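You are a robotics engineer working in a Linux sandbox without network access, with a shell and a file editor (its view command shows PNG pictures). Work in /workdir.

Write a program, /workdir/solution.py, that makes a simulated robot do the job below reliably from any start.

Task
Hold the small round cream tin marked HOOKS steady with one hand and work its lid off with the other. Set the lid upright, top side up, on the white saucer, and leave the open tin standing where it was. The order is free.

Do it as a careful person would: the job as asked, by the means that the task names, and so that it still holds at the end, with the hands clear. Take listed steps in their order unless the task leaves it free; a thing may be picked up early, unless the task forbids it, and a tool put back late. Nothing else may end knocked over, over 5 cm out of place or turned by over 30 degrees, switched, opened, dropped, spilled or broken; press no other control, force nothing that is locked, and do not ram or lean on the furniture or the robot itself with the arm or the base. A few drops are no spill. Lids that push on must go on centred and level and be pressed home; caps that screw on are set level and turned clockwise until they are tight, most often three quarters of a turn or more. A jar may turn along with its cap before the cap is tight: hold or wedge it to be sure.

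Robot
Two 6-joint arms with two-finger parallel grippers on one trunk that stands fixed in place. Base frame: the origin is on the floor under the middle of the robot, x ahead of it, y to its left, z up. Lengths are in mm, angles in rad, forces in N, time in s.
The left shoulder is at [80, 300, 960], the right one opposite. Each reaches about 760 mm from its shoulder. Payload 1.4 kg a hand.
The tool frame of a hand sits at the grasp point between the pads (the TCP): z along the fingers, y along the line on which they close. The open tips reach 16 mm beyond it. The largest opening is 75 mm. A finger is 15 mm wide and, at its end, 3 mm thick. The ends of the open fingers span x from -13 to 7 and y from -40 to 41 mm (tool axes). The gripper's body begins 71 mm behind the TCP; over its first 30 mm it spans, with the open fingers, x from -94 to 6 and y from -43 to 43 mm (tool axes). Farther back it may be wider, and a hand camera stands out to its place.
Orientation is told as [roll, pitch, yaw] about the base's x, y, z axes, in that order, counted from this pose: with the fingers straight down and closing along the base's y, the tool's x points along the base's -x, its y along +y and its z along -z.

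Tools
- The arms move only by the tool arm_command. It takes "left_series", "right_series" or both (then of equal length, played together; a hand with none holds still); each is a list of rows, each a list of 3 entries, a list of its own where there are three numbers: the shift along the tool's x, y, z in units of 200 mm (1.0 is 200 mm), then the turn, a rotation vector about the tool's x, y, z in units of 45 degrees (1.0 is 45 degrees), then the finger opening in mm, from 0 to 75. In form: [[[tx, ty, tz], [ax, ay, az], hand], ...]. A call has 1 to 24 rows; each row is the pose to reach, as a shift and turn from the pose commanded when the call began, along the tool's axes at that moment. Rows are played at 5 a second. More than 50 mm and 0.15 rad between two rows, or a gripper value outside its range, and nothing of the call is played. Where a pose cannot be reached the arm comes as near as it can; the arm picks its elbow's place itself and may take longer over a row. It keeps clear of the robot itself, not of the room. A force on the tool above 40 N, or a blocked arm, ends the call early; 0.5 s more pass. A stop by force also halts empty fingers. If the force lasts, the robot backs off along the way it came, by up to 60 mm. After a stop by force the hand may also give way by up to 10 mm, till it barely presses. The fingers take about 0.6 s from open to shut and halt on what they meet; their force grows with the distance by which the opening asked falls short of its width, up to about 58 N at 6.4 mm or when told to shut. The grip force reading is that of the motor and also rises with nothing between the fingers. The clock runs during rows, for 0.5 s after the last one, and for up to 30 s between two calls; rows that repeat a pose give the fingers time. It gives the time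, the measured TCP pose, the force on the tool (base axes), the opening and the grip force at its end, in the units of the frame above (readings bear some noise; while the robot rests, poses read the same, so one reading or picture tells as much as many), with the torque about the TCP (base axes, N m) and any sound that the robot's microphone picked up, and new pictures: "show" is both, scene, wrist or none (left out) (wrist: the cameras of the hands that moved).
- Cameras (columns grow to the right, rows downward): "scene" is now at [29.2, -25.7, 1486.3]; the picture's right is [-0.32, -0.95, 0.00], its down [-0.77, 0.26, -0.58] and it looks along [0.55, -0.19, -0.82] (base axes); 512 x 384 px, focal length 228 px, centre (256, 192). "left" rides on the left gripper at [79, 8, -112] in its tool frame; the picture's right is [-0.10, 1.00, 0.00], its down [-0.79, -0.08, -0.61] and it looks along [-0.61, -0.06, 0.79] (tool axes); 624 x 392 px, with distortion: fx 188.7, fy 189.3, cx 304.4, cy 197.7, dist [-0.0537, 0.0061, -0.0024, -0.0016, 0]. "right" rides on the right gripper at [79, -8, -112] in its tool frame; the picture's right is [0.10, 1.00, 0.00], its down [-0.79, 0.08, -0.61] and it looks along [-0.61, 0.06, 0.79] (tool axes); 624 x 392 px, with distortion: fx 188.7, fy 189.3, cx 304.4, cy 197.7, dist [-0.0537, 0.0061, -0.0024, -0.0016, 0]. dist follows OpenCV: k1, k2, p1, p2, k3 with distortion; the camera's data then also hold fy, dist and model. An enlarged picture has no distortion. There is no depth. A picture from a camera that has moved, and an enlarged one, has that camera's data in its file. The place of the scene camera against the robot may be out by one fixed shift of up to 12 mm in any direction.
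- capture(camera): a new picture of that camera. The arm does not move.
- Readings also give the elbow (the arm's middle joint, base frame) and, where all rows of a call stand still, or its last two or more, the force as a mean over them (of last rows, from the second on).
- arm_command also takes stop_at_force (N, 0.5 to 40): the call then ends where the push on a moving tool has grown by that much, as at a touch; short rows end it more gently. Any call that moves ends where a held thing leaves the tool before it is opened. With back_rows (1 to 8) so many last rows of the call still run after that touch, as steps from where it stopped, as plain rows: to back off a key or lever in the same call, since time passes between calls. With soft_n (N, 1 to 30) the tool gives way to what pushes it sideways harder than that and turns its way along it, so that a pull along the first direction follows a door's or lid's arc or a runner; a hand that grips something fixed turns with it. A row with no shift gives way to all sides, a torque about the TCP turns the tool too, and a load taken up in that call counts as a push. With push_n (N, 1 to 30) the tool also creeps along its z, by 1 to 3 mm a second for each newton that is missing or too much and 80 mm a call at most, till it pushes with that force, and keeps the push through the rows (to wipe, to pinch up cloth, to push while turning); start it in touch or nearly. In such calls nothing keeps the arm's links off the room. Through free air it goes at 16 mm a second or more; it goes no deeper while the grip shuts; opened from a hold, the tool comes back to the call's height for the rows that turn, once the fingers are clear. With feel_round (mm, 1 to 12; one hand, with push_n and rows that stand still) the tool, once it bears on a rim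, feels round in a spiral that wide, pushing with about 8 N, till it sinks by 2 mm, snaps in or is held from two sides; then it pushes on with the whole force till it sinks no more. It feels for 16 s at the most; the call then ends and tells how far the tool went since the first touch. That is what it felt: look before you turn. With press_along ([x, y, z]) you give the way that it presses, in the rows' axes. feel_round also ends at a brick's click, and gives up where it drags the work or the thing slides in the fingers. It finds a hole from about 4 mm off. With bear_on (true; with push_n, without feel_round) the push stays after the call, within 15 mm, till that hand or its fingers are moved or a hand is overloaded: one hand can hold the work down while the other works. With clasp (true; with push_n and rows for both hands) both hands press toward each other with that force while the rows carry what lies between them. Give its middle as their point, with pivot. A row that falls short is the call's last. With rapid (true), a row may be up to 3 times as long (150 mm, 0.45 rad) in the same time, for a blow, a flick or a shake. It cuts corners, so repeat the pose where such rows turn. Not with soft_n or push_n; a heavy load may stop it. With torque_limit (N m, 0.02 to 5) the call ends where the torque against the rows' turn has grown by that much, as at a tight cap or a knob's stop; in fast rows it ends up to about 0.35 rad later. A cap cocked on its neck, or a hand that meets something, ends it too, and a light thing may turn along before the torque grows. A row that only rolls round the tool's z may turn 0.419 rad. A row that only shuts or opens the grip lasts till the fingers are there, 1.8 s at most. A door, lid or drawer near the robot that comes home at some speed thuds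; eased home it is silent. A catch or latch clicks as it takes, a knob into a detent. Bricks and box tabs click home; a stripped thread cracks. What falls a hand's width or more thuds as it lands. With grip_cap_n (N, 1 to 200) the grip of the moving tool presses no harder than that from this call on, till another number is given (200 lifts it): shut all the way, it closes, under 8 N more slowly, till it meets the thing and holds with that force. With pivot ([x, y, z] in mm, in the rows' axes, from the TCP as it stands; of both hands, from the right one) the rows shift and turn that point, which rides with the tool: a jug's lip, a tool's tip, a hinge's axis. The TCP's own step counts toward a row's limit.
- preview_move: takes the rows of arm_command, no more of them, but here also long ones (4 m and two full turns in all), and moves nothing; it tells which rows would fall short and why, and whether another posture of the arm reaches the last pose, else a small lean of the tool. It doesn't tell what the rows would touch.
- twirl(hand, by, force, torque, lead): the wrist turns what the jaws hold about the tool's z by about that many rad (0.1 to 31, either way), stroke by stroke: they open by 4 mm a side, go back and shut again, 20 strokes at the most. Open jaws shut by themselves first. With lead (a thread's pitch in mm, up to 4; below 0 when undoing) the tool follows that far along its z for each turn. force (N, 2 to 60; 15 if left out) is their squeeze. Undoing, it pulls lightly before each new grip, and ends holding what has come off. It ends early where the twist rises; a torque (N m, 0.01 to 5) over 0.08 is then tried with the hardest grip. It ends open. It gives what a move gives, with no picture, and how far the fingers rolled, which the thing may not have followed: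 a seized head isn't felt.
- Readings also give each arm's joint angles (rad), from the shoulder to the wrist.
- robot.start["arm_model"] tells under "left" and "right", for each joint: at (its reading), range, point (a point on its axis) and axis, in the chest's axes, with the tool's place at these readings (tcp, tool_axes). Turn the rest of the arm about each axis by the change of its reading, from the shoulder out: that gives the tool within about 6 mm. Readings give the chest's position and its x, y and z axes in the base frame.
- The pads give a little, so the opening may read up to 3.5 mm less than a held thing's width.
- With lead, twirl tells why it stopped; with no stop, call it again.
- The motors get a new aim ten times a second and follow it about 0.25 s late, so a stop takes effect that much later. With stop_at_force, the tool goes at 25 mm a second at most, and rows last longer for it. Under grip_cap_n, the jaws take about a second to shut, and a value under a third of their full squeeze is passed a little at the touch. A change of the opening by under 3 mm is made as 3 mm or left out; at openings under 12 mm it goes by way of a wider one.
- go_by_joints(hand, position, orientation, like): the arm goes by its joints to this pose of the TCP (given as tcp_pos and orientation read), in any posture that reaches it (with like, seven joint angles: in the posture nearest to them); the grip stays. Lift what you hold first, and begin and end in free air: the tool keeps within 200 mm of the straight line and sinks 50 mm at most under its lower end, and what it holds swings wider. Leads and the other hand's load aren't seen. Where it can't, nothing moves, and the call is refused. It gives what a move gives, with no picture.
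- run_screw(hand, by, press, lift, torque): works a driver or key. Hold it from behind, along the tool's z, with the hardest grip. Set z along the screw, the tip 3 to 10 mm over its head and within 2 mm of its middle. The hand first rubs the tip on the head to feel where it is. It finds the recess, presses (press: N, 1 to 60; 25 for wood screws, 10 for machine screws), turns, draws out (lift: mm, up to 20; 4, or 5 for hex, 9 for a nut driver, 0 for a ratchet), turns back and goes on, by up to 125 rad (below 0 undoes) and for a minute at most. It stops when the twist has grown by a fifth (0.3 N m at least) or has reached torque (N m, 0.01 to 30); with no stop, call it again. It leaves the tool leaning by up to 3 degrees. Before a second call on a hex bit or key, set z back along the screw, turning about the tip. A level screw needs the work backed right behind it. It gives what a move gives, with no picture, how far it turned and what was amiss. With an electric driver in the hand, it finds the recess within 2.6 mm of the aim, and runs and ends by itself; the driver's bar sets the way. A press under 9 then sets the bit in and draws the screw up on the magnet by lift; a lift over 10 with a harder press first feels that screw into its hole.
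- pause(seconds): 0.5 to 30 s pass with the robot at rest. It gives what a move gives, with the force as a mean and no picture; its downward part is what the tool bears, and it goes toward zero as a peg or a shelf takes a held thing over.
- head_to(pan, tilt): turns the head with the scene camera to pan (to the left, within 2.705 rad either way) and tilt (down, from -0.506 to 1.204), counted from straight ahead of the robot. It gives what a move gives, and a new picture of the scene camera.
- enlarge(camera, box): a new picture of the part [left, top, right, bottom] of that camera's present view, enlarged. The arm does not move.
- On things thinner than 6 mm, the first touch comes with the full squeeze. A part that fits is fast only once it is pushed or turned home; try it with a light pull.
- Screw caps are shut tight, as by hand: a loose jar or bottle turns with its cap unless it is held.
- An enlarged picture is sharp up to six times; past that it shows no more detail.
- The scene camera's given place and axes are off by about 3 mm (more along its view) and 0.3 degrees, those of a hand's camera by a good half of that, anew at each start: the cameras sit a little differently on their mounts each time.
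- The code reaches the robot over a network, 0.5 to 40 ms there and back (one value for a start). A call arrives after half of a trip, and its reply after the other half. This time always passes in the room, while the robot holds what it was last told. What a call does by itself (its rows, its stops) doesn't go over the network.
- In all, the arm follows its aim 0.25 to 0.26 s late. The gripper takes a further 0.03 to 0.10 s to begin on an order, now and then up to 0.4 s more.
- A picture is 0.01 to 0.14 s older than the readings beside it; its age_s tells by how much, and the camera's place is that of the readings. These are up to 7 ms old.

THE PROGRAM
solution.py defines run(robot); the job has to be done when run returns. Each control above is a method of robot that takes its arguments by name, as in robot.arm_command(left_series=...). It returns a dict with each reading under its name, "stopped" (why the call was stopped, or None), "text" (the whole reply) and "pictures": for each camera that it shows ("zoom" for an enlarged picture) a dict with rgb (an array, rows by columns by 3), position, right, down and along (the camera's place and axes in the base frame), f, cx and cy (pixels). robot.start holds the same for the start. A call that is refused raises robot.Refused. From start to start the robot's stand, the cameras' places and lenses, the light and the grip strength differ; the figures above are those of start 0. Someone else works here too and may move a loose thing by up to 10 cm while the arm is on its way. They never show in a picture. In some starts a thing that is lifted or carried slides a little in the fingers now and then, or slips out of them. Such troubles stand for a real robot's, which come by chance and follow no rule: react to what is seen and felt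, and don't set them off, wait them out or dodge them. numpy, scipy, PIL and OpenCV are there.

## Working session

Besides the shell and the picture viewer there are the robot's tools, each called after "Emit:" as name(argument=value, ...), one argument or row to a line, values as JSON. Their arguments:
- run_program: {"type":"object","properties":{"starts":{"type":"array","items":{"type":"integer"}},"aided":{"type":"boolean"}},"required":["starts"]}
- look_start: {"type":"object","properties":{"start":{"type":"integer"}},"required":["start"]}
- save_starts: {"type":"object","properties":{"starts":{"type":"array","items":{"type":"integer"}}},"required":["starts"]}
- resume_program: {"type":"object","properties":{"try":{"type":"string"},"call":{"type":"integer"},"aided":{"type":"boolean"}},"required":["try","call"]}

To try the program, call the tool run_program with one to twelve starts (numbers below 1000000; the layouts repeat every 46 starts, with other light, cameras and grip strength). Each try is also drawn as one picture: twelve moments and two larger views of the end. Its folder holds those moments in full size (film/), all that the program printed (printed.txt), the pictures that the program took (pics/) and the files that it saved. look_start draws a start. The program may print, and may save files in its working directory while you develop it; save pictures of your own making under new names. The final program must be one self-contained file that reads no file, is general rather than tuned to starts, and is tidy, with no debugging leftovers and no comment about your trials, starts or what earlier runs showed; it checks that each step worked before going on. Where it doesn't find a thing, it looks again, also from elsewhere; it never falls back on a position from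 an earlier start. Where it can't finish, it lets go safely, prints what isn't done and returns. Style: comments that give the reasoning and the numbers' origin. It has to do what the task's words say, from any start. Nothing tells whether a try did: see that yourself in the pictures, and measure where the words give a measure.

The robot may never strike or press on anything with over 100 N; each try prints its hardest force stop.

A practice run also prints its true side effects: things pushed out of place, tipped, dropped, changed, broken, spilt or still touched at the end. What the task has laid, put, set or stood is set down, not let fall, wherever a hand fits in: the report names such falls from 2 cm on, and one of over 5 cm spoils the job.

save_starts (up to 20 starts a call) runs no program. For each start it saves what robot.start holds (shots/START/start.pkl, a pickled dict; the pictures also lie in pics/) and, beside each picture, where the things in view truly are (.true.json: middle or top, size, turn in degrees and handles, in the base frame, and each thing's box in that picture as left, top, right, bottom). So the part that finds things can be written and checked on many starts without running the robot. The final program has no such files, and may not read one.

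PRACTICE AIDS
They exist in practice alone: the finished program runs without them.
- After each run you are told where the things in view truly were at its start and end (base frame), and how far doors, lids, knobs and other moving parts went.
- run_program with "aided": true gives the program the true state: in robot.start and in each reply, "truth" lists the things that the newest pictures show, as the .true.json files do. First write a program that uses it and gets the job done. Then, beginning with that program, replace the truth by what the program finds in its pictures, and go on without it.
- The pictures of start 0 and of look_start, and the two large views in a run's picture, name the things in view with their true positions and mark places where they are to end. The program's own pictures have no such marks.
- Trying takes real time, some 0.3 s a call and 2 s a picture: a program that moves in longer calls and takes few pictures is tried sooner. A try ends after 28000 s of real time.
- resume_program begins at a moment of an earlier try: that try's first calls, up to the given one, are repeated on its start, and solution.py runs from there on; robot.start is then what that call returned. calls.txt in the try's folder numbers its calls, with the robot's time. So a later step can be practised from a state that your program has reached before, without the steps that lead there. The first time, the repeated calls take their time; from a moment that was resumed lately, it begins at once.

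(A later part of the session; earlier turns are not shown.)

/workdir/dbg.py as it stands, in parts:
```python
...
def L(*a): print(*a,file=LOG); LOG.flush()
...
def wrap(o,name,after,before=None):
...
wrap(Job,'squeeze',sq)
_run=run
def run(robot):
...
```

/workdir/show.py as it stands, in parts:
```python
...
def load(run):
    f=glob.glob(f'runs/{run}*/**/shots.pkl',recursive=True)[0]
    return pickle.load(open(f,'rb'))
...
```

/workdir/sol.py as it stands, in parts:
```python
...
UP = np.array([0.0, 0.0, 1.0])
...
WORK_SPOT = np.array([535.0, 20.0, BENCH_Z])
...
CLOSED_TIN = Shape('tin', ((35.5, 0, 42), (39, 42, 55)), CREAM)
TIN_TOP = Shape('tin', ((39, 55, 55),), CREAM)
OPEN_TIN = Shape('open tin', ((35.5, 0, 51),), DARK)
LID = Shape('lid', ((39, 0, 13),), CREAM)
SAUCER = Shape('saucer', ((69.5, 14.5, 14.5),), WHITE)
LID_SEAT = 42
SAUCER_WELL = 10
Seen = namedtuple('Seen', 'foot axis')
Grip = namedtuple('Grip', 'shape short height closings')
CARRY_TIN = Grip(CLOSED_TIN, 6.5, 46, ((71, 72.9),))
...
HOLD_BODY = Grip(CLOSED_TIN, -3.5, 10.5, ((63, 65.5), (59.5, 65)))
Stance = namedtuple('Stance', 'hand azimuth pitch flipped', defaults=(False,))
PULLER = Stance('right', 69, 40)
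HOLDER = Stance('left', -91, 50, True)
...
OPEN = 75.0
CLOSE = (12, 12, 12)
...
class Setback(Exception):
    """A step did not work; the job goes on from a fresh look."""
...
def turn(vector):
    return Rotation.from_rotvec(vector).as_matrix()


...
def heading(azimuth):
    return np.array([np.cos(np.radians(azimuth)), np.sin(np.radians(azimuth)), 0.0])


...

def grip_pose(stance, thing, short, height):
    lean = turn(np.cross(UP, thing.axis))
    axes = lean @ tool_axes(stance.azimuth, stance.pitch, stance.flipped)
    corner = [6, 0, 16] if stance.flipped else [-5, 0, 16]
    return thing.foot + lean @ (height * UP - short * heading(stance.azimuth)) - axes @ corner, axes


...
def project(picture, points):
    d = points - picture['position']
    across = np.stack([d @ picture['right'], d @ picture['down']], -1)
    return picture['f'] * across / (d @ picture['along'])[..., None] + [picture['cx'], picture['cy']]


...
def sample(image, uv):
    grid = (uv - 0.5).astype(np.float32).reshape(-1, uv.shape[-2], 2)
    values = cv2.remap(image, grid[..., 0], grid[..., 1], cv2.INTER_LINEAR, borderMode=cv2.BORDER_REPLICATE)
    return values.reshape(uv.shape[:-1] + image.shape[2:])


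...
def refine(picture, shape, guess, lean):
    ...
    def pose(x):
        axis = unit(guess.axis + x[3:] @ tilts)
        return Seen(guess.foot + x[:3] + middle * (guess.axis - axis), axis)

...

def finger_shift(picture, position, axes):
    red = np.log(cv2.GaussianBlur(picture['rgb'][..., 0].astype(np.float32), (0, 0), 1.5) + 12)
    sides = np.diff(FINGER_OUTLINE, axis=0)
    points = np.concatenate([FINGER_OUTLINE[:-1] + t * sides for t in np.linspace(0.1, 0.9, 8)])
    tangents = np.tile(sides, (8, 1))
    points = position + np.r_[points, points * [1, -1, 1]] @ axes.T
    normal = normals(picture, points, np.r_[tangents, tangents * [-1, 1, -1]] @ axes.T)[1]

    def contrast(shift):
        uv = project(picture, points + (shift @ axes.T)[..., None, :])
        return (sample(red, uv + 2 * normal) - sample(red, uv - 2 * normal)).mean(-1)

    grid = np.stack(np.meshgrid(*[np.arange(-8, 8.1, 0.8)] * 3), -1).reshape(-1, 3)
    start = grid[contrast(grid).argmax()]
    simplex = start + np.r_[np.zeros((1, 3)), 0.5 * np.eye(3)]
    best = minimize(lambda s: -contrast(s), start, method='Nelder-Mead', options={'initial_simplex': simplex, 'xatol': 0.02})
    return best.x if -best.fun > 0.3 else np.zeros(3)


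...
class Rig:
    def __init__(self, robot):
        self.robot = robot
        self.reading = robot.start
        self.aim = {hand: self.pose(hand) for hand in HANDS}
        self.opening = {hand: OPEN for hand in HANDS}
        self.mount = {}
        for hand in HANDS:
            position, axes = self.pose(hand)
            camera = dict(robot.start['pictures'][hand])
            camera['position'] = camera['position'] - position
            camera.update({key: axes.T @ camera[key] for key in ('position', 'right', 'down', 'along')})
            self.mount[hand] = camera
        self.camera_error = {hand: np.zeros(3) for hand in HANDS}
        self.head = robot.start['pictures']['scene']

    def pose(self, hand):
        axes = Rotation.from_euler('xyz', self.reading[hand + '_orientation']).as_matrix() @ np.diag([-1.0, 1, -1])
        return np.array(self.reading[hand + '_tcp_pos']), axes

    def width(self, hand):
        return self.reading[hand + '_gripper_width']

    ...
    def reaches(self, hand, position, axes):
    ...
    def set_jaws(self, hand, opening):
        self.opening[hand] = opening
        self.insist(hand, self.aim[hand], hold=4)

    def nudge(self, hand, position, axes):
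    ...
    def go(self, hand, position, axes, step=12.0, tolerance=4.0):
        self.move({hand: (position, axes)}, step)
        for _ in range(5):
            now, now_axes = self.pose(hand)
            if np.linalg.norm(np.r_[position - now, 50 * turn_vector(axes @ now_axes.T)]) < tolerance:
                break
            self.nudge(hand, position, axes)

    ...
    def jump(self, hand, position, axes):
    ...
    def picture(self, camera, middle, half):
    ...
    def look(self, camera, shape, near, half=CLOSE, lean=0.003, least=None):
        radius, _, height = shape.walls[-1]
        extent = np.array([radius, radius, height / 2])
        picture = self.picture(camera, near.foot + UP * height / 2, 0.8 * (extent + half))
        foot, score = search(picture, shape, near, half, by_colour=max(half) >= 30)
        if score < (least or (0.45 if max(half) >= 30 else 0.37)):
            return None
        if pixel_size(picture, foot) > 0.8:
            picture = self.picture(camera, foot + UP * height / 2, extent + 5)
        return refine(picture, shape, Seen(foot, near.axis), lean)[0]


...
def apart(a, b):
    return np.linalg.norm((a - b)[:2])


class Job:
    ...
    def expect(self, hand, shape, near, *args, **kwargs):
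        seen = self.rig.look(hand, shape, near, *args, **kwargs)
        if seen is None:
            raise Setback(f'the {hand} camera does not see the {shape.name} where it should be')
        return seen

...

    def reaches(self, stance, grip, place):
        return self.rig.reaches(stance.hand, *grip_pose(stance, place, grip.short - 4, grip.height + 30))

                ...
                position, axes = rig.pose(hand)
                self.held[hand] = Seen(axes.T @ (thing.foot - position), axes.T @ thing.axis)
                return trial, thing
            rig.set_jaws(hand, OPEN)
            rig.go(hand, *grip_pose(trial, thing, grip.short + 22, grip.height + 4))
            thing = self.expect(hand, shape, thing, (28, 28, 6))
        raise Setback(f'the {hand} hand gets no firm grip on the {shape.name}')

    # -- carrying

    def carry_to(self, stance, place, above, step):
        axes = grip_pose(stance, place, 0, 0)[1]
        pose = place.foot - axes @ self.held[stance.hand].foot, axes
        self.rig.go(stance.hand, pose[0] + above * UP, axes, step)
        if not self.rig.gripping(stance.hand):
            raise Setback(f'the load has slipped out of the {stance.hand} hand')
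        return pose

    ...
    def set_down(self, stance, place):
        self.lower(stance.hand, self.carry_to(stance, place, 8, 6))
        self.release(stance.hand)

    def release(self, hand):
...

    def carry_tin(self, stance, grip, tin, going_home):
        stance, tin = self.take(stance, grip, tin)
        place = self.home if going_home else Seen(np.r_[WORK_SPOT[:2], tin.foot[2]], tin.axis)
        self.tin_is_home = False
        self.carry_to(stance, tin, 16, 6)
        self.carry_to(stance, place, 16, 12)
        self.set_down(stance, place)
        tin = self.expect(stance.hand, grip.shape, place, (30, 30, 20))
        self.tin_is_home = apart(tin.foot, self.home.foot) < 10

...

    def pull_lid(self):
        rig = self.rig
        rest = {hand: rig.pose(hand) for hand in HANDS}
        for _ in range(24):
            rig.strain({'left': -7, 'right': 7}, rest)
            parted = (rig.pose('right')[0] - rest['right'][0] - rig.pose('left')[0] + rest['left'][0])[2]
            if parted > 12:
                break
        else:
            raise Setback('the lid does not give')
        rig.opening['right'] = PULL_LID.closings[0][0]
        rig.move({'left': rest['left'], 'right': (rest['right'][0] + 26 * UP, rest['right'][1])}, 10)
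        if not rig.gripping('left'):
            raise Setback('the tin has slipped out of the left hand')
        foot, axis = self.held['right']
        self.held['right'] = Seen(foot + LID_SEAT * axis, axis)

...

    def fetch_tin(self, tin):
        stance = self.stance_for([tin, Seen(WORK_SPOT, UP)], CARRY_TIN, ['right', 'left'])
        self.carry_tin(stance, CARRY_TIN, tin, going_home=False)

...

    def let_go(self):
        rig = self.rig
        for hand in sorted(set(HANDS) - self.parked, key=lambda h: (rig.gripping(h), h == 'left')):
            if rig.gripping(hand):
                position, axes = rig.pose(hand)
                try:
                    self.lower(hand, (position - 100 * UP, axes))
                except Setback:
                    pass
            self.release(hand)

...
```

```bash
cd /workdir && cp sol.py sol_v3.py && python3 - <<'E'
s=open('sol.py').read()
def rep(a,b,cnt=1):
    global s
    assert s.count(a)==cnt,(a,s.count(a))
    s=s.replace(a,b)
a=s.index("Grip = namedtuple"); b=s.index("Stance = namedtuple")
s=s[:a]+'''FLAT = 360 / 14
Grip = namedtuple('Grip', 'shape short enough height flattest closings')
PINCH_TIN = Grip(CLOSED_TIN, 2, 10.8, 45, 28, ((71, 72.7), (66.5, 72.4)))
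PULL_LID = PINCH_TIN._replace(flattest=40)
PINCH_LID = PULL_LID._replace(shape=LID, enough=12, height=9.5)
CARRY_BODY = Grip(OPEN_TIN, -5, 0, 41, 28, ((61, 63.8),))
HOLD_BODY = Grip(CLOSED_TIN, -1, 4, 15, 50, ((62, 63.8), (58, 63.5)))
'''+s[b:]
rep('''def grip_pose(''','''def snap(azimuth, corner):
    return corner + FLAT * round((azimuth - corner) / FLAT)


def grip_pose(''')
rep('''def finger_shift(''','''def label_azimuth(picture, tin, azimuth):
    angles = azimuth + np.arange(-58, 58.1, 0.5)
    wall = np.array([[z * UP - 35.5 * heading(angle) for angle in angles] for z in range(10, 31)])
    grey = sample(picture['rgb'].mean(2), project(picture, tin.foot + wall @ turn(np.cross(UP, tin.axis)).T))
    ink = angles[grey.min(0) < 0.5 * grey.max(0)]
    if len(ink) < 20:
        return None
    return ink[-1] - 43.6 if ink[0] + ink[-1] < 2 * azimuth else ink[0] + 43.6


def finger_shift(''')
rep('''        return refine(picture, shape, Seen(foot, near.axis), lean)[0]''','''        self.last_picture = picture
        return refine(picture, shape, Seen(foot, near.axis), lean)[0]''')
rep('''        self.head = robot.start['pictures']['scene']
''','''        self.head = self.last_picture = robot.start['pictures']['scene']
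''')
a=s.index("    def reaches(self, stance, grip, place)"); b=s.index("    # -- carrying")
s=s[:a]+'''    def outward(self, hand, point):
        x, y, _ = point - self.rig.robot.start['arm_model'][hand]['point'][0]
        return np.degrees(np.arctan2(y, x))

    def within_reach(self, stance, grip, place):
        for pitch in range(stance.pitch, grip.flattest - 1, -3):
            flatter = stance._replace(pitch=pitch)
            if self.rig.reaches(stance.hand, *grip_pose(flatter, place, grip.short - 3, grip.height + 22)):
                return flatter
        return None

    def stance_for(self, grip, place, hands=('right', 'left'), azimuth=None):
        stances = [Stance(hand, self.outward(hand, place.foot) if azimuth is None else azimuth, 40) for hand in hands]
        stances = [stance for stance in (self.within_reach(stance, grip, place) for stance in stances) if stance]
        if not stances:
            raise Setback(f'no hand reaches there with the {grip.shape.name}')
        return max(stances, key=lambda stance: stance.pitch > 32)

    def close_in(self, stance, grip, shape, thing):
        rig, hand, forward = self.rig, stance.hand, heading(stance.azimuth)
        for gap in (20, 14):
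            rig.nudge(hand, *grip_pose(stance, thing, grip.short + gap, grip.height + 1))
        untouched = thing = self.expect(hand, shape, thing)
        pushed = 0
        for gap in (10, 7, 4.5, 2, 0):
            rig.nudge(hand, *grip_pose(stance, thing, grip.short + gap + pushed, grip.height))
            if gap < 10:
                thing = self.expect(hand, shape, thing)
                pushed = (thing.foot - untouched.foot) @ forward
                if pushed > 2.5:
                    break
        return thing, (grip_pose(stance, thing, 0, grip.height)[0] - rig.pose(hand)[0]) @ forward

    def squeeze(self, hand, grip):
        for opening, least_width in grip.closings:
            self.rig.set_jaws(hand, opening)
            if self.rig.width(hand) < least_width:
                return False
        return True

    def take(self, stance, grip, thing):
        rig, hand = self.rig, stance.hand
        self.parked.discard(hand)
        rig.jump(hand, *grip_pose(stance._replace(pitch=min(stance.pitch, 44)), thing, 82, max(grip.height + 62, 90)))
        thing = self.expect(hand, grip.shape, thing, (45, 45, 30), 0.1)
        rig.go(hand, *grip_pose(stance, thing, grip.short + 57, grip.height + 28))
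        thing = self.expect(hand, grip.shape, thing, lean=0.1)
        shape = TIN_TOP if stance.flipped else grip.shape
        for attempt, swing in enumerate((0, 0, 7, 7, -7, -7)):
            label = label_azimuth(rig.last_picture, thing, stance.azimuth) if shape is CLOSED_TIN else None
            azimuth = stance.azimuth if label is None else snap(stance.azimuth, label)
            trial = self.within_reach(stance._replace(azimuth=azimuth + swing), grip, thing)
            if trial is None:
                continue
            rig.go(hand, *grip_pose(trial, thing, grip.short + 26, grip.height + 4), tolerance=3)
            thing = self.expect(hand, shape, thing)
            if self.home is None:
                self.home, self.home_stance = thing, trial
            thing, short = self.close_in(trial, grip, shape, thing)
            if short < grip.enough + 0.4 * attempt and self.squeeze(hand, grip):
                thing = self.expect(hand, shape, thing)
                position, axes = rig.pose(hand)
                self.held[hand] = Seen(axes.T @ (thing.foot - position), axes.T @ thing.axis)
                return trial, thing
            rig.set_jaws(hand, OPEN)
            rig.go(hand, *grip_pose(trial, thing, grip.short + 30, grip.height + 8))
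            thing = self.expect(hand, shape, thing, (28, 28, 6))
        raise Setback(f'the {hand} hand gets no firm grip on the {shape.name}')

'''+s[b:]
a=s.index("    def carry_tin("); b=s.index("    def pull_lid(")
s=s[:a]+'''    def carry_tin(self, stance, shape, tin, azimuth, place):
        self.tin_is_home = False
        self.carry_to(stance, tin, 16, 6)
        stance = stance._replace(azimuth=azimuth)
        self.carry_to(stance, place, 16, 12)
        self.set_down(stance, place)
        tin = self.expect(stance.hand, shape, place, (30, 30, 20))
        self.tin_is_home = apart(tin.foot, self.home.foot) < 10

    def lay_lid(self, hand, saucer, bench):
        place = Seen(np.r_[saucer.foot[:2], bench.foot[2]], bench.axis)
        self.carry_to(self.stance_for(PINCH_LID, place, [hand]), place, 42, 18)
        place = self.rig.look(hand, SAUCER, place, (30, 30, 15), least=0.55) or self.expect(hand, SAUCER, place, (125, 125, 15), least=0.55)
        stance = self.stance_for(PINCH_LID, place, [hand])
        self.carry_to(stance, place, 38, 12)
        place = self.expect(hand, SAUCER, place, lean=0.03)
        self.set_down(stance, Seen(place.foot + SAUCER_WELL * UP, place.axis))

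'''+s[b:]
rep('''        rig.opening['right'] = PULL_LID.closings[0][0]
''','')
a=s.index("    def fetch_tin("); b=s.index("    def let_go(")
s=s[:a]+'''    def work_azimuth(self, hand):
        return snap(self.outward(hand, WORK_SPOT), PULLER.azimuth)

    def fetch_tin(self, tin):
        stance, tin = self.take(self.stance_for(PINCH_TIN, tin), PINCH_TIN, tin)
        place = Seen(np.r_[WORK_SPOT[:2], tin.foot[2]], tin.axis)
        self.carry_tin(stance, CLOSED_TIN, tin, self.work_azimuth(stance.hand), place)

    def open_tin(self, tin, saucer):
        self.take(HOLDER, HOLD_BODY, tin)
        stance, tin = self.take(PULLER, PULL_LID, tin)
        self.pull_lid()
        self.carry_to(stance, Seen(tin.foot + 85 * heading(HOLDER.azimuth), tin.axis), LID_SEAT + 24, 16)
        self.lay_lid('right', saucer, tin)
        self.release('left')

    def move_lid(self, lid, saucer):
        stance, lid = self.take(self.stance_for(PINCH_LID, lid), PINCH_LID, lid)
        self.carry_to(stance, lid, 30, 8)
        self.lay_lid(stance.hand, saucer, lid)

    def return_tin(self, tin):
        hand = self.home_stance.hand
        stance = self.stance_for(CARRY_BODY, self.home, [hand], self.home_stance.azimuth)
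        azimuth = self.work_azimuth(hand) if apart(tin.foot, WORK_SPOT) < 50 else stance.azimuth
        taken, tin = self.take(stance._replace(azimuth=azimuth), CARRY_BODY, tin)
        self.carry_tin(taken, OPEN_TIN, tin, stance.azimuth, self.home)

'''+s[b:]
open('sol.py','w').write(s)
d=open('dbg.py').read()
d=d.replace("_run=run","""wrap(globals(),'label_azimuth',lambda r,p,t,a: L('  label',r,a))
wrap(Job,'close_in',lambda r,s,st_,*a: L('  CLOSE',f'az={st_.azimuth:.1f} p={st_.pitch} short={r[1]:.1f}'))
_run=run""")
open('dbg.py','w').write(d)
E
cat > t9.py <<'E'
from sol import *
import pickle
rows=pickle.load(open('rowsD.pkl','rb')); E=[]; S={}
for r in rows:
    if r['run'] not in S: S={r['run']:pickle.load(open(r['run']+'/shots.pkl','rb'))}
    s=S[r['run']][r['shot']]; l=label_azimuth(s['pic'],Seen(*s['seen']),r['az']); E.append(np.nan if l is None else r['az']-l-r['rel'])
print(np.round(np.nanpercentile(E,[0,5,50,95,100]),1),np.isnan(E).sum())
E
python3 t9.py; cat sol.py dbg.py > solution.py
```

```text
[-1.5 -1.   0.2  1.   1. ] 0
```

```bash
cd /workdir && wc -l sol.py dbg.py && cat sol.py
```

```text
  696 sol.py
   71 dbg.py
  767 total
from collections import namedtuple

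import cv2
import numpy as np
from scipy.optimize import least_squares, minimize
from scipy.spatial.transform import Rotation

UP = np.array([0.0, 0.0, 1.0])
BENCH_Z = 860.0
BENCH_MIDDLE = np.array([640.0, -100.0, BENCH_Z])
BENCH_HALF = (160, 340, 20)
WORK_SPOT = np.array([535.0, 20.0, BENCH_Z])

CREAM = ((0.15, -0.7), (1.0, -0.14))
WHITE = ((0.15, -0.7), (1.0, -0.32))
DARK = ((-1.5, -0.7), (0.15, -0.14))
Shape = namedtuple('Shape', 'name walls tone')
CLOSED_TIN = Shape('tin', ((35.5, 0, 42), (39, 42, 55)), CREAM)
TIN_TOP = Shape('tin', ((39, 55, 55),), CREAM)
OPEN_TIN = Shape('open tin', ((35.5, 0, 51),), DARK)
LID = Shape('lid', ((39, 0, 13),), CREAM)
SAUCER = Shape('saucer', ((69.5, 14.5, 14.5),), WHITE)
LID_SEAT = 42
SAUCER_WELL = 10

Seen = namedtuple('Seen', 'foot axis')
FLAT = 360 / 14
Grip = namedtuple('Grip', 'shape short enough height flattest closings')
PINCH_TIN = Grip(CLOSED_TIN, 2, 10.8, 45, 28, ((71, 72.7), (66.5, 72.4)))
PULL_LID = PINCH_TIN._replace(flattest=40)
PINCH_LID = PULL_LID._replace(shape=LID, enough=12, height=9.5)
CARRY_BODY = Grip(OPEN_TIN, -5, 0, 41, 28, ((61, 63.8),))
HOLD_BODY = Grip(CLOSED_TIN, -1, 4, 15, 50, ((62, 63.8), (58, 63.5)))
Stance = namedtuple('Stance', 'hand azimuth pitch flipped', defaults=(False,))
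PULLER = Stance('right', 69, 40)
HOLDER = Stance('left', -91, 50, True)
HANDS = ('left', 'right')
OPEN = 75.0
CLOSE = (12, 12, 12)

FINGER_OUTLINE = np.array([[6, 43.6, 0], [6, 40.7, 16], [6, 37.8, 16], [-5, 37.8, 16], [-19.3, 37.8, 0]])
FRICTION = np.array([3, 8, 7, 6, 3.5, 2]) * 1e-3


class Setback(Exception):
    """A step did not work; the job goes on from a fresh look."""


# ---------------------------------------------------------------- geometry

def unit(v):
    return v / np.linalg.norm(v, axis=-1, keepdims=True)


def turn(vector):
    return Rotation.from_rotvec(vector).as_matrix()


def turn_vector(matrix):
    return Rotation.from_matrix(matrix).as_rotvec()


def heading(azimuth):
    return np.array([np.cos(np.radians(azimuth)), np.sin(np.radians(azimuth)), 0.0])


def tool_axes(azimuth, pitch, flipped=False):
    z = heading(azimuth) * np.cos(np.radians(pitch)) - UP * np.sin(np.radians(pitch))
    y = heading(azimuth + (-90 if flipped else 90))
    return np.column_stack([np.cross(y, z), y, z])


def snap(azimuth, corner):
    return corner + FLAT * round((azimuth - corner) / FLAT)


def grip_pose(stance, thing, short, height):
    lean = turn(np.cross(UP, thing.axis))
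    axes = lean @ tool_axes(stance.azimuth, stance.pitch, stance.flipped)
    corner = [6, 0, 16] if stance.flipped else [-5, 0, 16]
    return thing.foot + lean @ (height * UP - short * heading(stance.azimuth)) - axes @ corner, axes


# ------------------------------------------------------------------ vision

def project(picture, points):
    d = points - picture['position']
    across = np.stack([d @ picture['right'], d @ picture['down']], -1)
    return picture['f'] * across / (d @ picture['along'])[..., None] + [picture['cx'], picture['cy']]


def pixel_size(picture, point):
    return (point - picture['position']) @ picture['along'] / picture['f']


def sample(image, uv):
    grid = (uv - 0.5).astype(np.float32).reshape(-1, uv.shape[-2], 2)
    values = cv2.remap(image, grid[..., 0], grid[..., 1], cv2.INTER_LINEAR, borderMode=cv2.BORDER_REPLICATE)
    return values.reshape(uv.shape[:-1] + image.shape[2:])


def normals(picture, points, tangents):
    uv = project(picture, points)
    return uv, unit(project(picture, points + 0.1 * tangents) - uv)[..., ::-1] * [-1, 1]


def outline(picture, shape, foot, axis, n=24):
    walls = shape.walls
    foot = foot[..., None, :]
    to_eye = picture['position'] - foot
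    eye_height = to_eye @ axis
    toward = to_eye - eye_height[..., None] * axis
    distance = np.linalg.norm(toward, axis=-1)
    toward = toward / distance[..., None]
    aside = np.cross(axis, toward)
    points, tangents = [], []

    def add(radius, z, angle, upright=False):
        c, s = np.cos(angle)[..., None], np.sin(angle)[..., None]
        points.append(foot + radius * (c * toward + s * aside) + np.asarray(z)[..., None] * axis)
        tangents.append(np.broadcast_to(axis, points[-1].shape) if upright else c * aside - s * toward)

    for (radius, low, high), above in zip(walls, walls[1:] + (None,)):
        if high == low:
            continue
        limit = np.arccos(np.minimum(radius / distance, 0.99))
        add(radius, low, limit * np.linspace(-0.9, 0.9, n))
        if above:
            high = high - np.maximum(eye_height - high, 0) / distance * np.sqrt(above[0] ** 2 - radius ** 2)
        count = max(3, n * (walls[0][2] - low) // 70)
        for side in (-1, 1):
            add(radius, low + (high - low) * np.arange(1, count + 1) / (count + 1), side * limit + np.zeros(count), True)
    add(walls[-1][0], walls[-1][2], (np.arange(2 * n) + 0.5) * np.pi / n)
    return normals(picture, np.concatenate(points, -2), np.concatenate(tangents, -2))


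def colours(picture, blur):
    log = np.log(cv2.GaussianBlur(picture['rgb'].astype(np.float32), (0, 0), blur) + 12)
    return np.dstack([log.mean(2), 4 * (log[..., 0] - log[..., 1]), 2 * (log[..., 1] - log[..., 2])])


def edge_maps(picture, blur):
    image = colours(picture, blur)
    gx, gy = (cv2.Sobel(image, -1, dx, 1 - dx) * blur / 8 for dx in (1, 0))
    strength = np.stack([np.linalg.norm(gx * np.cos(a) + gy * np.sin(a), axis=2) for a in np.arange(12) * np.pi / 12])
    strength = np.maximum(strength - 1.5 * np.roll(strength, 6, 0), 0)
    return np.pad(strength / (strength + 0.03), ((0, 0), (1, 1), (1, 1)))


def top_tone(picture, shape, feet, axis):
    log = np.log(cv2.GaussianBlur(picture['rgb'].astype(np.float32), (0, 0), 1.5) + 12)
    tones = np.dstack([log.mean(2), log[..., 0] - log[..., 2]])
    wood = tones[tones[..., 1] > np.median(tones[..., 1])]
    radius, _, top = shape.walls[-1]
    ring = np.array([np.cross(axis, heading(angle)) for angle in range(0, 360, 30)])
    face = sample(tones, project(picture, feet[:, None] + top * axis + 0.75 * radius * ring))
    return np.median(face, 1) - np.median(wood, 0)


def search(picture, shape, near, half, by_colour):
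    pixel = pixel_size(picture, near.foot)
    grain = max(1.2 * pixel, 1.0)
    maps = edge_maps(picture, grain / pixel)
    ray = near.foot - picture['position']
    across = unit(np.cross(ray, picture['down']))
    frame = np.array([across, np.cross(unit(ray), across), unit(ray)])
    steps = 1.5 * grain, 1.5 * grain, 0.035 * np.linalg.norm(ray)
    ranges = [np.arange(-(e // s), e // s + 1) * s for e, s in zip(np.abs(frame) @ half, steps)]
    offsets = np.stack(np.meshgrid(*ranges), -1).reshape(-1, 3) @ frame
    feet = near.foot + offsets[(np.abs(offsets) <= half).all(1)]
    scores = []
    for part in np.array_split(feet, len(feet) // 4000 + 1):
        uv, normal = outline(picture, shape, part, near.axis, 12)
        direction = np.round(np.arctan2(normal[..., 1], normal[..., 0]) * 12 / np.pi).astype(int) % 12
        pixels = np.clip(uv + 1, 0, np.array(maps.shape[:0:-1]) - 1).astype(int)
        scores.append(maps[direction, pixels[..., 1], pixels[..., 0]].mean(1))
    scores = np.concatenate(scores)
    best = np.argsort(-scores)[:3000]
    if by_colour:
        tone = top_tone(picture, shape, feet[best], near.axis)
        best = best[((tone > shape.tone[0]) & (tone < shape.tone[1])).all(1)]
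    return (feet[best[0]], scores[best[0]]) if len(best) else (near.foot, 0.0)


def refine(picture, shape, guess, lean):
    pixel = pixel_size(picture, guess.foot)
    blur = max(0.8, 0.3 / pixel)
    image = colours(picture, blur)
    first = unit(np.cross(guess.axis, heading(0)))
    tilts = np.array([first, np.cross(guess.axis, first)])
    middle = shape.walls[-1][2] / 2

    def pose(x):
        axis = unit(guess.axis + x[3:] @ tilts)
        return Seen(guess.foot + x[:3] + middle * (guess.axis - axis), axis)

    x = np.zeros(5)
    for width in (4, 3, 2, 1.3, 1):
        window = max(width / pixel, 2.0)
        shifts, step = np.linspace(-1.5 * window, 1.5 * window, 41, retstep=True)
        uv, normal = outline(picture, shape, *pose(x))
        lines = uv[:, None] + shifts[:, None] * normal[:, None]
        beside = max(0.5, 0.5 / pixel) * normal[:, None, ::-1] * [1, -1]
        profile = np.mean([sample(image, lines + k * beside) for k in range(-2, 3)], 0)
        slope = np.linalg.norm(np.gradient(profile, axis=1), axis=2) / step
        peak = (slope[:, 1:-1] >= slope[:, 2:]) & (slope[:, 1:-1] >= slope[:, :-2])
        merit = np.sqrt(slope[:, 1:-1]) * peak * np.exp(-0.85 * (shifts[1:-1] / window) ** 2)
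        best = merit.argmax(1) + 1
        before, top, after = (slope[np.arange(len(uv)), best + k] for k in (-1, 0, 1))
        found = shifts[best] + step * (before - after) / 2 / np.minimum(before - 2 * top + after, -1e-9)
        edges = uv + found[:, None] * normal
        inside = ((uv > 2) & (uv < np.array(image.shape[1::-1]) - 2)).all(1)
        finger = profile[..., 0].min(1) < np.median(profile[:, 20, 0]) - 0.75
        weight = top * blur / (top * blur + 0.012) * (merit.max(1) > 0) * inside * ~finger
        scatter = max(0.25 * width, 0.4 * pixel)

        def misses(x):
            return ((outline(picture, shape, *pose(x))[0] - edges) * normal).sum(1) * pixel

        def cost(x):
            miss = misses(x) / scatter
            return np.r_[weight * np.sign(miss) * np.sqrt(np.log1p(miss ** 2)), x[3:] / lean]

        x = least_squares(cost, x, x_scale=[1, 1, 1, 0.02, 0.02], max_nfev=15).x
    return pose(x), np.mean((np.abs(misses(x)) < max(0.5, 0.8 * pixel)) & (weight > 0.4))


def label_azimuth(picture, tin, azimuth):
    angles = azimuth + np.arange(-58, 58.1, 0.5)
    wall = np.array([[z * UP - 35.5 * heading(angle) for angle in angles] for z in range(10, 31)])
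    grey = sample(picture['rgb'].mean(2), project(picture, tin.foot + wall @ turn(np.cross(UP, tin.axis)).T))
    ink = angles[grey.min(0) < 0.5 * grey.max(0)]
    if len(ink) < 20:
        return None
    return ink[-1] - 43.6 if ink[0] + ink[-1] < 2 * azimuth else ink[0] + 43.6


def finger_shift(picture, position, axes):
    red = np.log(cv2.GaussianBlur(picture['rgb'][..., 0].astype(np.float32), (0, 0), 1.5) + 12)
    sides = np.diff(FINGER_OUTLINE, axis=0)
    points = np.concatenate([FINGER_OUTLINE[:-1] + t * sides for t in np.linspace(0.1, 0.9, 8)])
    tangents = np.tile(sides, (8, 1))
    points = position + np.r_[points, points * [1, -1, 1]] @ axes.T
    normal = normals(picture, points, np.r_[tangents, tangents * [-1, 1, -1]] @ axes.T)[1]

    def contrast(shift):
        uv = project(picture, points + (shift @ axes.T)[..., None, :])
        return (sample(red, uv + 2 * normal) - sample(red, uv - 2 * normal)).mean(-1)

    grid = np.stack(np.meshgrid(*[np.arange(-8, 8.1, 0.8)] * 3), -1).reshape(-1, 3)
    start = grid[contrast(grid).argmax()]
    simplex = start + np.r_[np.zeros((1, 3)), 0.5 * np.eye(3)]
    best = minimize(lambda s: -contrast(s), start, method='Nelder-Mead', options={'initial_simplex': simplex, 'xatol': 0.02})
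    return best.x if -best.fun > 0.3 else np.zeros(3)


# ------------------------------------------------------------------- robot

class Rig:
    def __init__(self, robot):
        self.robot = robot
        self.reading = robot.start
        self.aim = {hand: self.pose(hand) for hand in HANDS}
        self.opening = {hand: OPEN for hand in HANDS}
        self.mount = {}
        for hand in HANDS:
            position, axes = self.pose(hand)
            camera = dict(robot.start['pictures'][hand])
            camera['position'] = camera['position'] - position
            camera.update({key: axes.T @ camera[key] for key in ('position', 'right', 'down', 'along')})
            self.mount[hand] = camera
        self.camera_error = {hand: np.zeros(3) for hand in HANDS}
        self.head = self.last_picture = robot.start['pictures']['scene']

    def pose(self, hand):
        axes = Rotation.from_euler('xyz', self.reading[hand + '_orientation']).as_matrix() @ np.diag([-1.0, 1, -1])
        return np.array(self.reading[hand + '_tcp_pos']), axes

    def width(self, hand):
        return self.reading[hand + '_gripper_width']

    def gripping(self, hand):
        return self.opening[hand] < min(OPEN, self.width(hand) - 1.5)

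    def joints(self, hand):
        return np.array(self.reading[hand + '_joint angles'])

    def kinematics(self, hand, joints):
        model = self.robot.start['arm_model'][hand]
        axes, origin = np.eye(3), np.array(self.reading['chest position'])
        hinges, points = [], []
        for hinge, point, at, angle in zip(model['axis'], model['point'], model['at'], joints):
            if any(hinge):
                hinges.append(axes @ hinge)
                points.append(axes @ point + origin)
                axes = axes @ turn(np.array(hinge) * (angle - at))
                origin = points[-1] - axes @ point
        tcp = axes @ model['tcp'] + origin
        jacobian = np.vstack([np.cross(hinges, tcp - np.array(points)).T, np.array(hinges).T])
        return tcp, axes @ np.array(model['tool_axes']).T, jacobian

    def reaches(self, hand, position, axes):
        model = self.robot.start['arm_model'][hand]
        limits = np.array(model['range'])
        free = limits[:, 1] > limits[:, 0]
        joints = np.array(model['at'])

        def miss(angles):
            joints[free] = angles
            tcp, tool, _ = self.kinematics(hand, joints)
            return np.r_[tcp - position, 300 * turn_vector(tool @ axes.T)]

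        return least_squares(miss, joints[free], bounds=limits[free].T + [[0.03], [-0.03]]).cost < 0.5

    def move(self, goals, step=30.0, hold=0):
        legs = {}
        for hand, (position, axes) in goals.items():
            start, start_axes = self.aim[hand]
            legs[hand] = start, start_axes, position - start, turn_vector(axes @ start_axes.T)
        count = max(max(np.linalg.norm(leg[2]) / step, np.linalg.norm(leg[3]) / min(0.1, step / 200)) for leg in legs.values())
        shares = np.r_[np.linspace(0, 1, int(count) + 2)[1:], np.ones(hold)]
        for first in range(0, len(shares), 24):
            series = {}
            for hand, (start, start_axes, shift, swing) in legs.items():
                base, base_axes = self.aim[hand]
                poses = [(start + t * shift, turn(t * swing) @ start_axes) for t in shares[first:first + 24]]
                series[hand + '_series'] = [[(base_axes.T @ (p - base) / 200).tolist(),
                                             (turn_vector(base_axes.T @ r) / (np.pi / 4)).tolist(),
                                             self.opening[hand]] for p, r in poses]
                self.aim[hand] = poses[-1]
            self.reading = self.robot.arm_command(**series)
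            if self.reading['stopped'] or 'out of reach' in self.reading['text']:
< truncated lines 337-372 >
... aim_axes) = self.pose(hand), self.aim[hand]
            drift = (rest[hand][0] - now) * [1, 1, 0]
            goals[hand] = aim + 0.8 * drift + rise * UP, turn(0.8 * turn_vector(rest[hand][1] @ now_axes.T)) @ aim_axes
        self.move(goals, 8)

    def jump(self, hand, position, axes):
        orientation = Rotation.from_matrix(axes @ np.diag([-1.0, 1, -1])).as_euler('xyz')
        stopped = self.robot.go_by_joints(hand=hand, position=position.tolist(), orientation=orientation.tolist(),
                                          like=self.joints(hand).tolist())['stopped']
        self.reading = self.robot.pause(seconds=1.0)
        self.aim[hand] = self.pose(hand) if stopped else (position, axes)
        if stopped:
            raise Setback(f'a move ended early ({stopped})')

    def turn_head(self, pan):
        self.reading = self.robot.head_to(pan=pan, tilt=0.8)
        self.head = self.reading['pictures']['scene']

    def view(self, camera):
        if camera not in HANDS:
            return self.head
        position, axes = self.pose(camera)
        view = dict(self.mount[camera])
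        view.update({key: axes @ view[key] for key in ('position', 'right', 'down', 'along')})
        view['position'] = view['position'] + position
        return view

    def picture(self, camera, middle, half):
        view = self.view(camera)
        corners = middle + np.stack(np.meshgrid(*[(-1, 1)] * 3), -1).reshape(-1, 3) * half
        corners += np.maximum(20 - (corners - view['position']) @ view['along'], 0)[:, None] * view['along']
        size = np.array(view['rgb'].shape[1::-1])
        uv = np.clip(project(view, corners), 0, size)
        span = size * max((np.ptp(uv, axis=0) / size).max(), 1 / 6)
        corner = np.clip((uv.min(0) + uv.max(0) - span) / 2, 0, size - span)
        box = np.r_[corner, corner + span].astype(int).tolist()
        picture = self.robot.enlarge(camera=camera, box=box)['pictures']['zoom']
        if camera in HANDS:
            picture['position'] = picture['position'] - self.pose(camera)[1] @ self.camera_error[camera]
        return picture

    def calibrate(self, hand):
        position, axes = self.pose(hand)
        picture = self.picture(hand, position + axes @ [-5, 0, 8], np.abs(axes) @ [12, 46, 12])
        self.camera_error[hand] = finger_shift(picture, position, axes)

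    def look(self, camera, shape, near, half=CLOSE, lean=0.003, least=None):
        radius, _, height = shape.walls[-1]
        extent = np.array([radius, radius, height / 2])
        picture = self.picture(camera, near.foot + UP * height / 2, 0.8 * (extent + half))
        foot, score = search(picture, shape, near, half, by_colour=max(half) >= 30)
        if score < (least or (0.45 if max(half) >= 30 else 0.37)):
            return None
        if pixel_size(picture, foot) > 0.8:
            picture = self.picture(camera, foot + UP * height / 2, extent + 5)
        self.last_picture = picture
        return refine(picture, shape, Seen(foot, near.axis), lean)[0]


# --------------------------------------------------------------------- job

def apart(a, b):
    return np.linalg.norm((a - b)[:2])


class Job:
    def __init__(self, robot):
        self.rig = Rig(robot)
        self.held = {}
        self.parked = set()
        self.home = None
        self.home_stance = None
        self.tin_is_home = True
        self.todo = ['open the tin', 'set the lid on the saucer']

    # -- looking

    def park(self):
        for hand, side in (('right', -1), ('left', 1)):
            if hand not in self.parked:
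                self.rig.jump(hand, np.array([480.0, 470 * side, BENCH_Z + 140]), tool_axes(22 * side, 70))
                self.parked.add(hand)

    def find(self, camera, shape):
        seen = self.rig.look(camera, shape, Seen(BENCH_MIDDLE, UP), BENCH_HALF)
        if seen is None:
            return None
        ray = seen.foot - self.rig.view(camera)['position']
        return Seen(seen.foot + ray * (BENCH_Z - seen.foot[2]) / ray[2], UP)

    def viewpoints(self):
        for pan in (0, -0.35, 0.35):
            self.rig.turn_head(pan)
            yield 'scene'
        self.parked.discard('right')
        self.rig.jump('right', np.array([500.0, -100, BENCH_Z + 200]), tool_axes(0, 88))
        yield 'right'

    def survey(self):
        for camera in self.viewpoints():
            saucer, body = self.find(camera, SAUCER), self.find(camera, OPEN_TIN)
            cover = self.find(camera, LID if body else CLOSED_TIN)
            if saucer and cover:
                return (saucer, body, cover) if body else (saucer, cover, None)
        raise Setback('the tin, its lid or the saucer is not to be seen')

    def expect(self, hand, shape, near, *args, **kwargs):
        seen = self.rig.look(hand, shape, near, *args, **kwargs)
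        if seen is None:
            raise Setback(f'the {hand} camera does not see the {shape.name} where it should be')
        return seen

    # -- gripping

    def outward(self, hand, point):
        x, y, _ = point - self.rig.robot.start['arm_model'][hand]['point'][0]
        return np.degrees(np.arctan2(y, x))

    def within_reach(self, stance, grip, place):
        for pitch in range(stance.pitch, grip.flattest - 1, -3):
            flatter = stance._replace(pitch=pitch)
            if self.rig.reaches(stance.hand, *grip_pose(flatter, place, grip.short - 3, grip.height + 22)):
                return flatter
        return None

    def stance_for(self, grip, place, hands=('right', 'left'), azimuth=None):
        stances = [Stance(hand, self.outward(hand, place.foot) if azimuth is None else azimuth, 40) for hand in hands]
        stances = [stance for stance in (self.within_reach(stance, grip, place) for stance in stances) if stance]
        if not stances:
            raise Setback(f'no hand reaches there with the {grip.shape.name}')
        return max(stances, key=lambda stance: stance.pitch > 32)

    def close_in(self, stance, grip, shape, thing):
        rig, hand, forward = self.rig, stance.hand, heading(stance.azimuth)
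        for gap in (20, 14):
            rig.nudge(hand, *grip_pose(stance, thing, grip.short + gap, grip.height + 1))
        untouched = thing = self.expect(hand, shape, thing)
        pushed = 0
        for gap in (10, 7, 4.5, 2, 0):
            rig.nudge(hand, *grip_pose(stance, thing, grip.short + gap + pushed, grip.height))
            if gap < 10:
                thing = self.expect(hand, shape, thing)
                pushed = (thing.foot - untouched.foot) @ forward
                if pushed > 2.5:
                    break
        return thing, (grip_pose(stance, thing, 0, grip.height)[0] - rig.pose(hand)[0]) @ forward

    def squeeze(self, hand, grip):
        for opening, least_width in grip.closings:
            self.rig.set_jaws(hand, opening)
            if self.rig.width(hand) < least_width:
                return False
        return True

    def take(self, stance, grip, thing):
        rig, hand = self.rig, stance.hand
        self.parked.discard(hand)
        rig.jump(hand, *grip_pose(stance._replace(pitch=min(stance.pitch, 44)), thing, 82, max(grip.height + 62, 90)))
        thing = self.expect(hand, grip.shape, thing, (45, 45, 30), 0.1)
        rig.go(hand, *grip_pose(stance, thing, grip.short + 57, grip.height + 28))
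        thing = self.expect(hand, grip.shape, thing, lean=0.1)
        shape = TIN_TOP if stance.flipped else grip.shape
        for attempt, swing in enumerate((0, 0, 7, 7, -7, -7)):
            label = label_azimuth(rig.last_picture, thing, stance.azimuth) if shape is CLOSED_TIN else None
            azimuth = stance.azimuth if label is None else snap(stance.azimuth, label)
            trial = self.within_reach(stance._replace(azimuth=azimuth + swing), grip, thing)
            if trial is None:
                continue
            rig.go(hand, *grip_pose(trial, thing, grip.short + 26, grip.height + 4), tolerance=3)
            thing = self.expect(hand, shape, thing)
            if self.home is None:
                self.home, self.home_stance = thing, trial
            thing, short = self.close_in(trial, grip, shape, thing)
            if short < grip.enough + 0.4 * attempt and self.squeeze(hand, grip):
                thing = self.expect(hand, shape, thing)
                position, axes = rig.pose(hand)
                self.held[hand] = Seen(axes.T @ (thing.foot - position), axes.T @ thing.axis)
                return trial, thing
            rig.set_jaws(hand, OPEN)
            rig.go(hand, *grip_pose(trial, thing, grip.short + 30, grip.height + 8))
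            thing = self.expect(hand, shape, thing, (28, 28, 6))
        raise Setback(f'the {hand} hand gets no firm grip on the {shape.name}')

    # -- carrying

    def carry_to(self, stance, place, above, step):
        axes = grip_pose(stance, place, 0, 0)[1]
        pose = place.foot - axes @ self.held[stance.hand].foot, axes
        self.rig.go(stance.hand, pose[0] + above * UP, axes, step)
        if not self.rig.gripping(stance.hand):
            raise Setback(f'the load has slipped out of the {stance.hand} hand')
        return pose

    def lower(self, hand, rest):
        rig, stalled = self.rig, 0
        for _ in range(28):
            before = rig.pose(hand)[0][2]
            rig.strain({hand: -4}, {hand: rest})
            now = rig.pose(hand)[0][2]
            stalled = stalled + 1 if before - now < 1.2 else 0
            if stalled >= (3 if now < rest[0][2] + 6 else 7):
                return
        raise Setback('found nothing to set the load on')

    def set_down(self, stance, place):
        self.lower(stance.hand, self.carry_to(stance, place, 8, 6))
        self.release(stance.hand)

    def release(self, hand):
        rig = self.rig
        position, axes = rig.pose(hand)
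        rig.insist(hand, (position, axes), 6)
        rig.set_jaws(hand, OPEN)
        back = -unit(axes[:, 2] * [1, 1, 0])
        rig.insist(hand, (position + 30 * back + 20 * UP, axes), 8)
        flatter = turn(max(0, -axes[2, 2] - 0.68) * 1.5 * np.cross(UP, back))
        rig.insist(hand, (position + 80 * back + 65 * UP, flatter @ axes), 20)

    def carry_tin(self, stance, shape, tin, azimuth, place):
        self.tin_is_home = False
        self.carry_to(stance, tin, 16, 6)
        stance = stance._replace(azimuth=azimuth)
        self.carry_to(stance, place, 16, 12)
        self.set_down(stance, place)
        tin = self.expect(stance.hand, shape, place, (30, 30, 20))
        self.tin_is_home = apart(tin.foot, self.home.foot) < 10

    def lay_lid(self, hand, saucer, bench):
        place = Seen(np.r_[saucer.foot[:2], bench.foot[2]], bench.axis)
        self.carry_to(self.stance_for(PINCH_LID, place, [hand]), place, 42, 18)
        place = self.rig.look(hand, SAUCER, place, (30, 30, 15), least=0.55) or self.expect(hand, SAUCER, place, (125, 125, 15), least=0.55)
        stance = self.stance_for(PINCH_LID, place, [hand])
        self.carry_to(stance, place, 38, 12)
        place = self.expect(hand, SAUCER, place, lean=0.03)
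        self.set_down(stance, Seen(place.foot + SAUCER_WELL * UP, place.axis))

    def pull_lid(self):
        rig = self.rig
        rest = {hand: rig.pose(hand) for hand in HANDS}
        for _ in range(24):
            rig.strain({'left': -7, 'right': 7}, rest)
            parted = (rig.pose('right')[0] - rest['right'][0] - rig.pose('left')[0] + rest['left'][0])[2]
            if parted > 12:
                break
        else:
            raise Setback('the lid does not give')
        rig.move({'left': rest['left'], 'right': (rest['right'][0] + 26 * UP, rest['right'][1])}, 10)
        if not rig.gripping('left'):
            raise Setback('the tin has slipped out of the left hand')
        foot, axis = self.held['right']
        self.held['right'] = Seen(foot + LID_SEAT * axis, axis)

    # -- the steps

    def work_azimuth(self, hand):
        return snap(self.outward(hand, WORK_SPOT), PULLER.azimuth)

    def fetch_tin(self, tin):
        stance, tin = self.take(self.stance_for(PINCH_TIN, tin), PINCH_TIN, tin)
        place = Seen(np.r_[WORK_SPOT[:2], tin.foot[2]], tin.axis)
        self.carry_tin(stance, CLOSED_TIN, tin, self.work_azimuth(stance.hand), place)

    def open_tin(self, tin, saucer):
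        self.take(HOLDER, HOLD_BODY, tin)
        stance, tin = self.take(PULLER, PULL_LID, tin)
        self.pull_lid()
        self.carry_to(stance, Seen(tin.foot + 85 * heading(HOLDER.azimuth), tin.axis), LID_SEAT + 24, 16)
        self.lay_lid('right', saucer, tin)
        self.release('left')

    def move_lid(self, lid, saucer):
        stance, lid = self.take(self.stance_for(PINCH_LID, lid), PINCH_LID, lid)
        self.carry_to(stance, lid, 30, 8)
        self.lay_lid(stance.hand, saucer, lid)

    def return_tin(self, tin):
        hand = self.home_stance.hand
        stance = self.stance_for(CARRY_BODY, self.home, [hand], self.home_stance.azimuth)
        azimuth = self.work_azimuth(hand) if apart(tin.foot, WORK_SPOT) < 50 else stance.azimuth
        taken, tin = self.take(stance._replace(azimuth=azimuth), CARRY_BODY, tin)
        self.carry_tin(taken, OPEN_TIN, tin, stance.azimuth, self.home)

    def let_go(self):
        rig = self.rig
        for hand in sorted(set(HANDS) - self.parked, key=lambda h: (rig.gripping(h), h == 'left')):
            if rig.gripping(hand):
                position, axes = rig.pose(hand)
                try:
                    self.lower(hand, (position - 100 * UP, axes))
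                except Setback:
                    pass
            self.release(hand)

    def next_step(self):
        self.park()
        saucer, tin, lid = self.survey()
        undone = {'open the tin': lid is None,
                  'set the lid on the saucer': lid is None or apart(lid.foot, saucer.foot) > 25,
                  'put the tin back': self.home is not None and (not self.tin_is_home or apart(tin.foot, self.home.foot) > 45)}
        self.todo = [part for part in undone if undone[part]]
        if undone['open the tin'] and apart(tin.foot, WORK_SPOT) > 30:
            self.fetch_tin(tin)
        elif undone['open the tin']:
            self.open_tin(tin, saucer)
        elif undone['set the lid on the saucer']:
            self.move_lid(lid, saucer)
        elif undone['put the tin back']:
            self.return_tin(tin)

    def run(self):
        self.park()
        for hand in HANDS:
            self.rig.calibrate(hand)
        setbacks = 0
        for _ in range(16):
            try:
                self.next_step()
                setbacks = 0
            except (Setback, self.rig.robot.Refused) as trouble:
                print('setback:', trouble)
                self.let_go()
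                setbacks += 1
            if not self.todo or setbacks == 4:
                break
        print('not done: ' + ', '.join(self.todo) if self.todo else 'done')


def run(robot):
    Job(robot).run()
```

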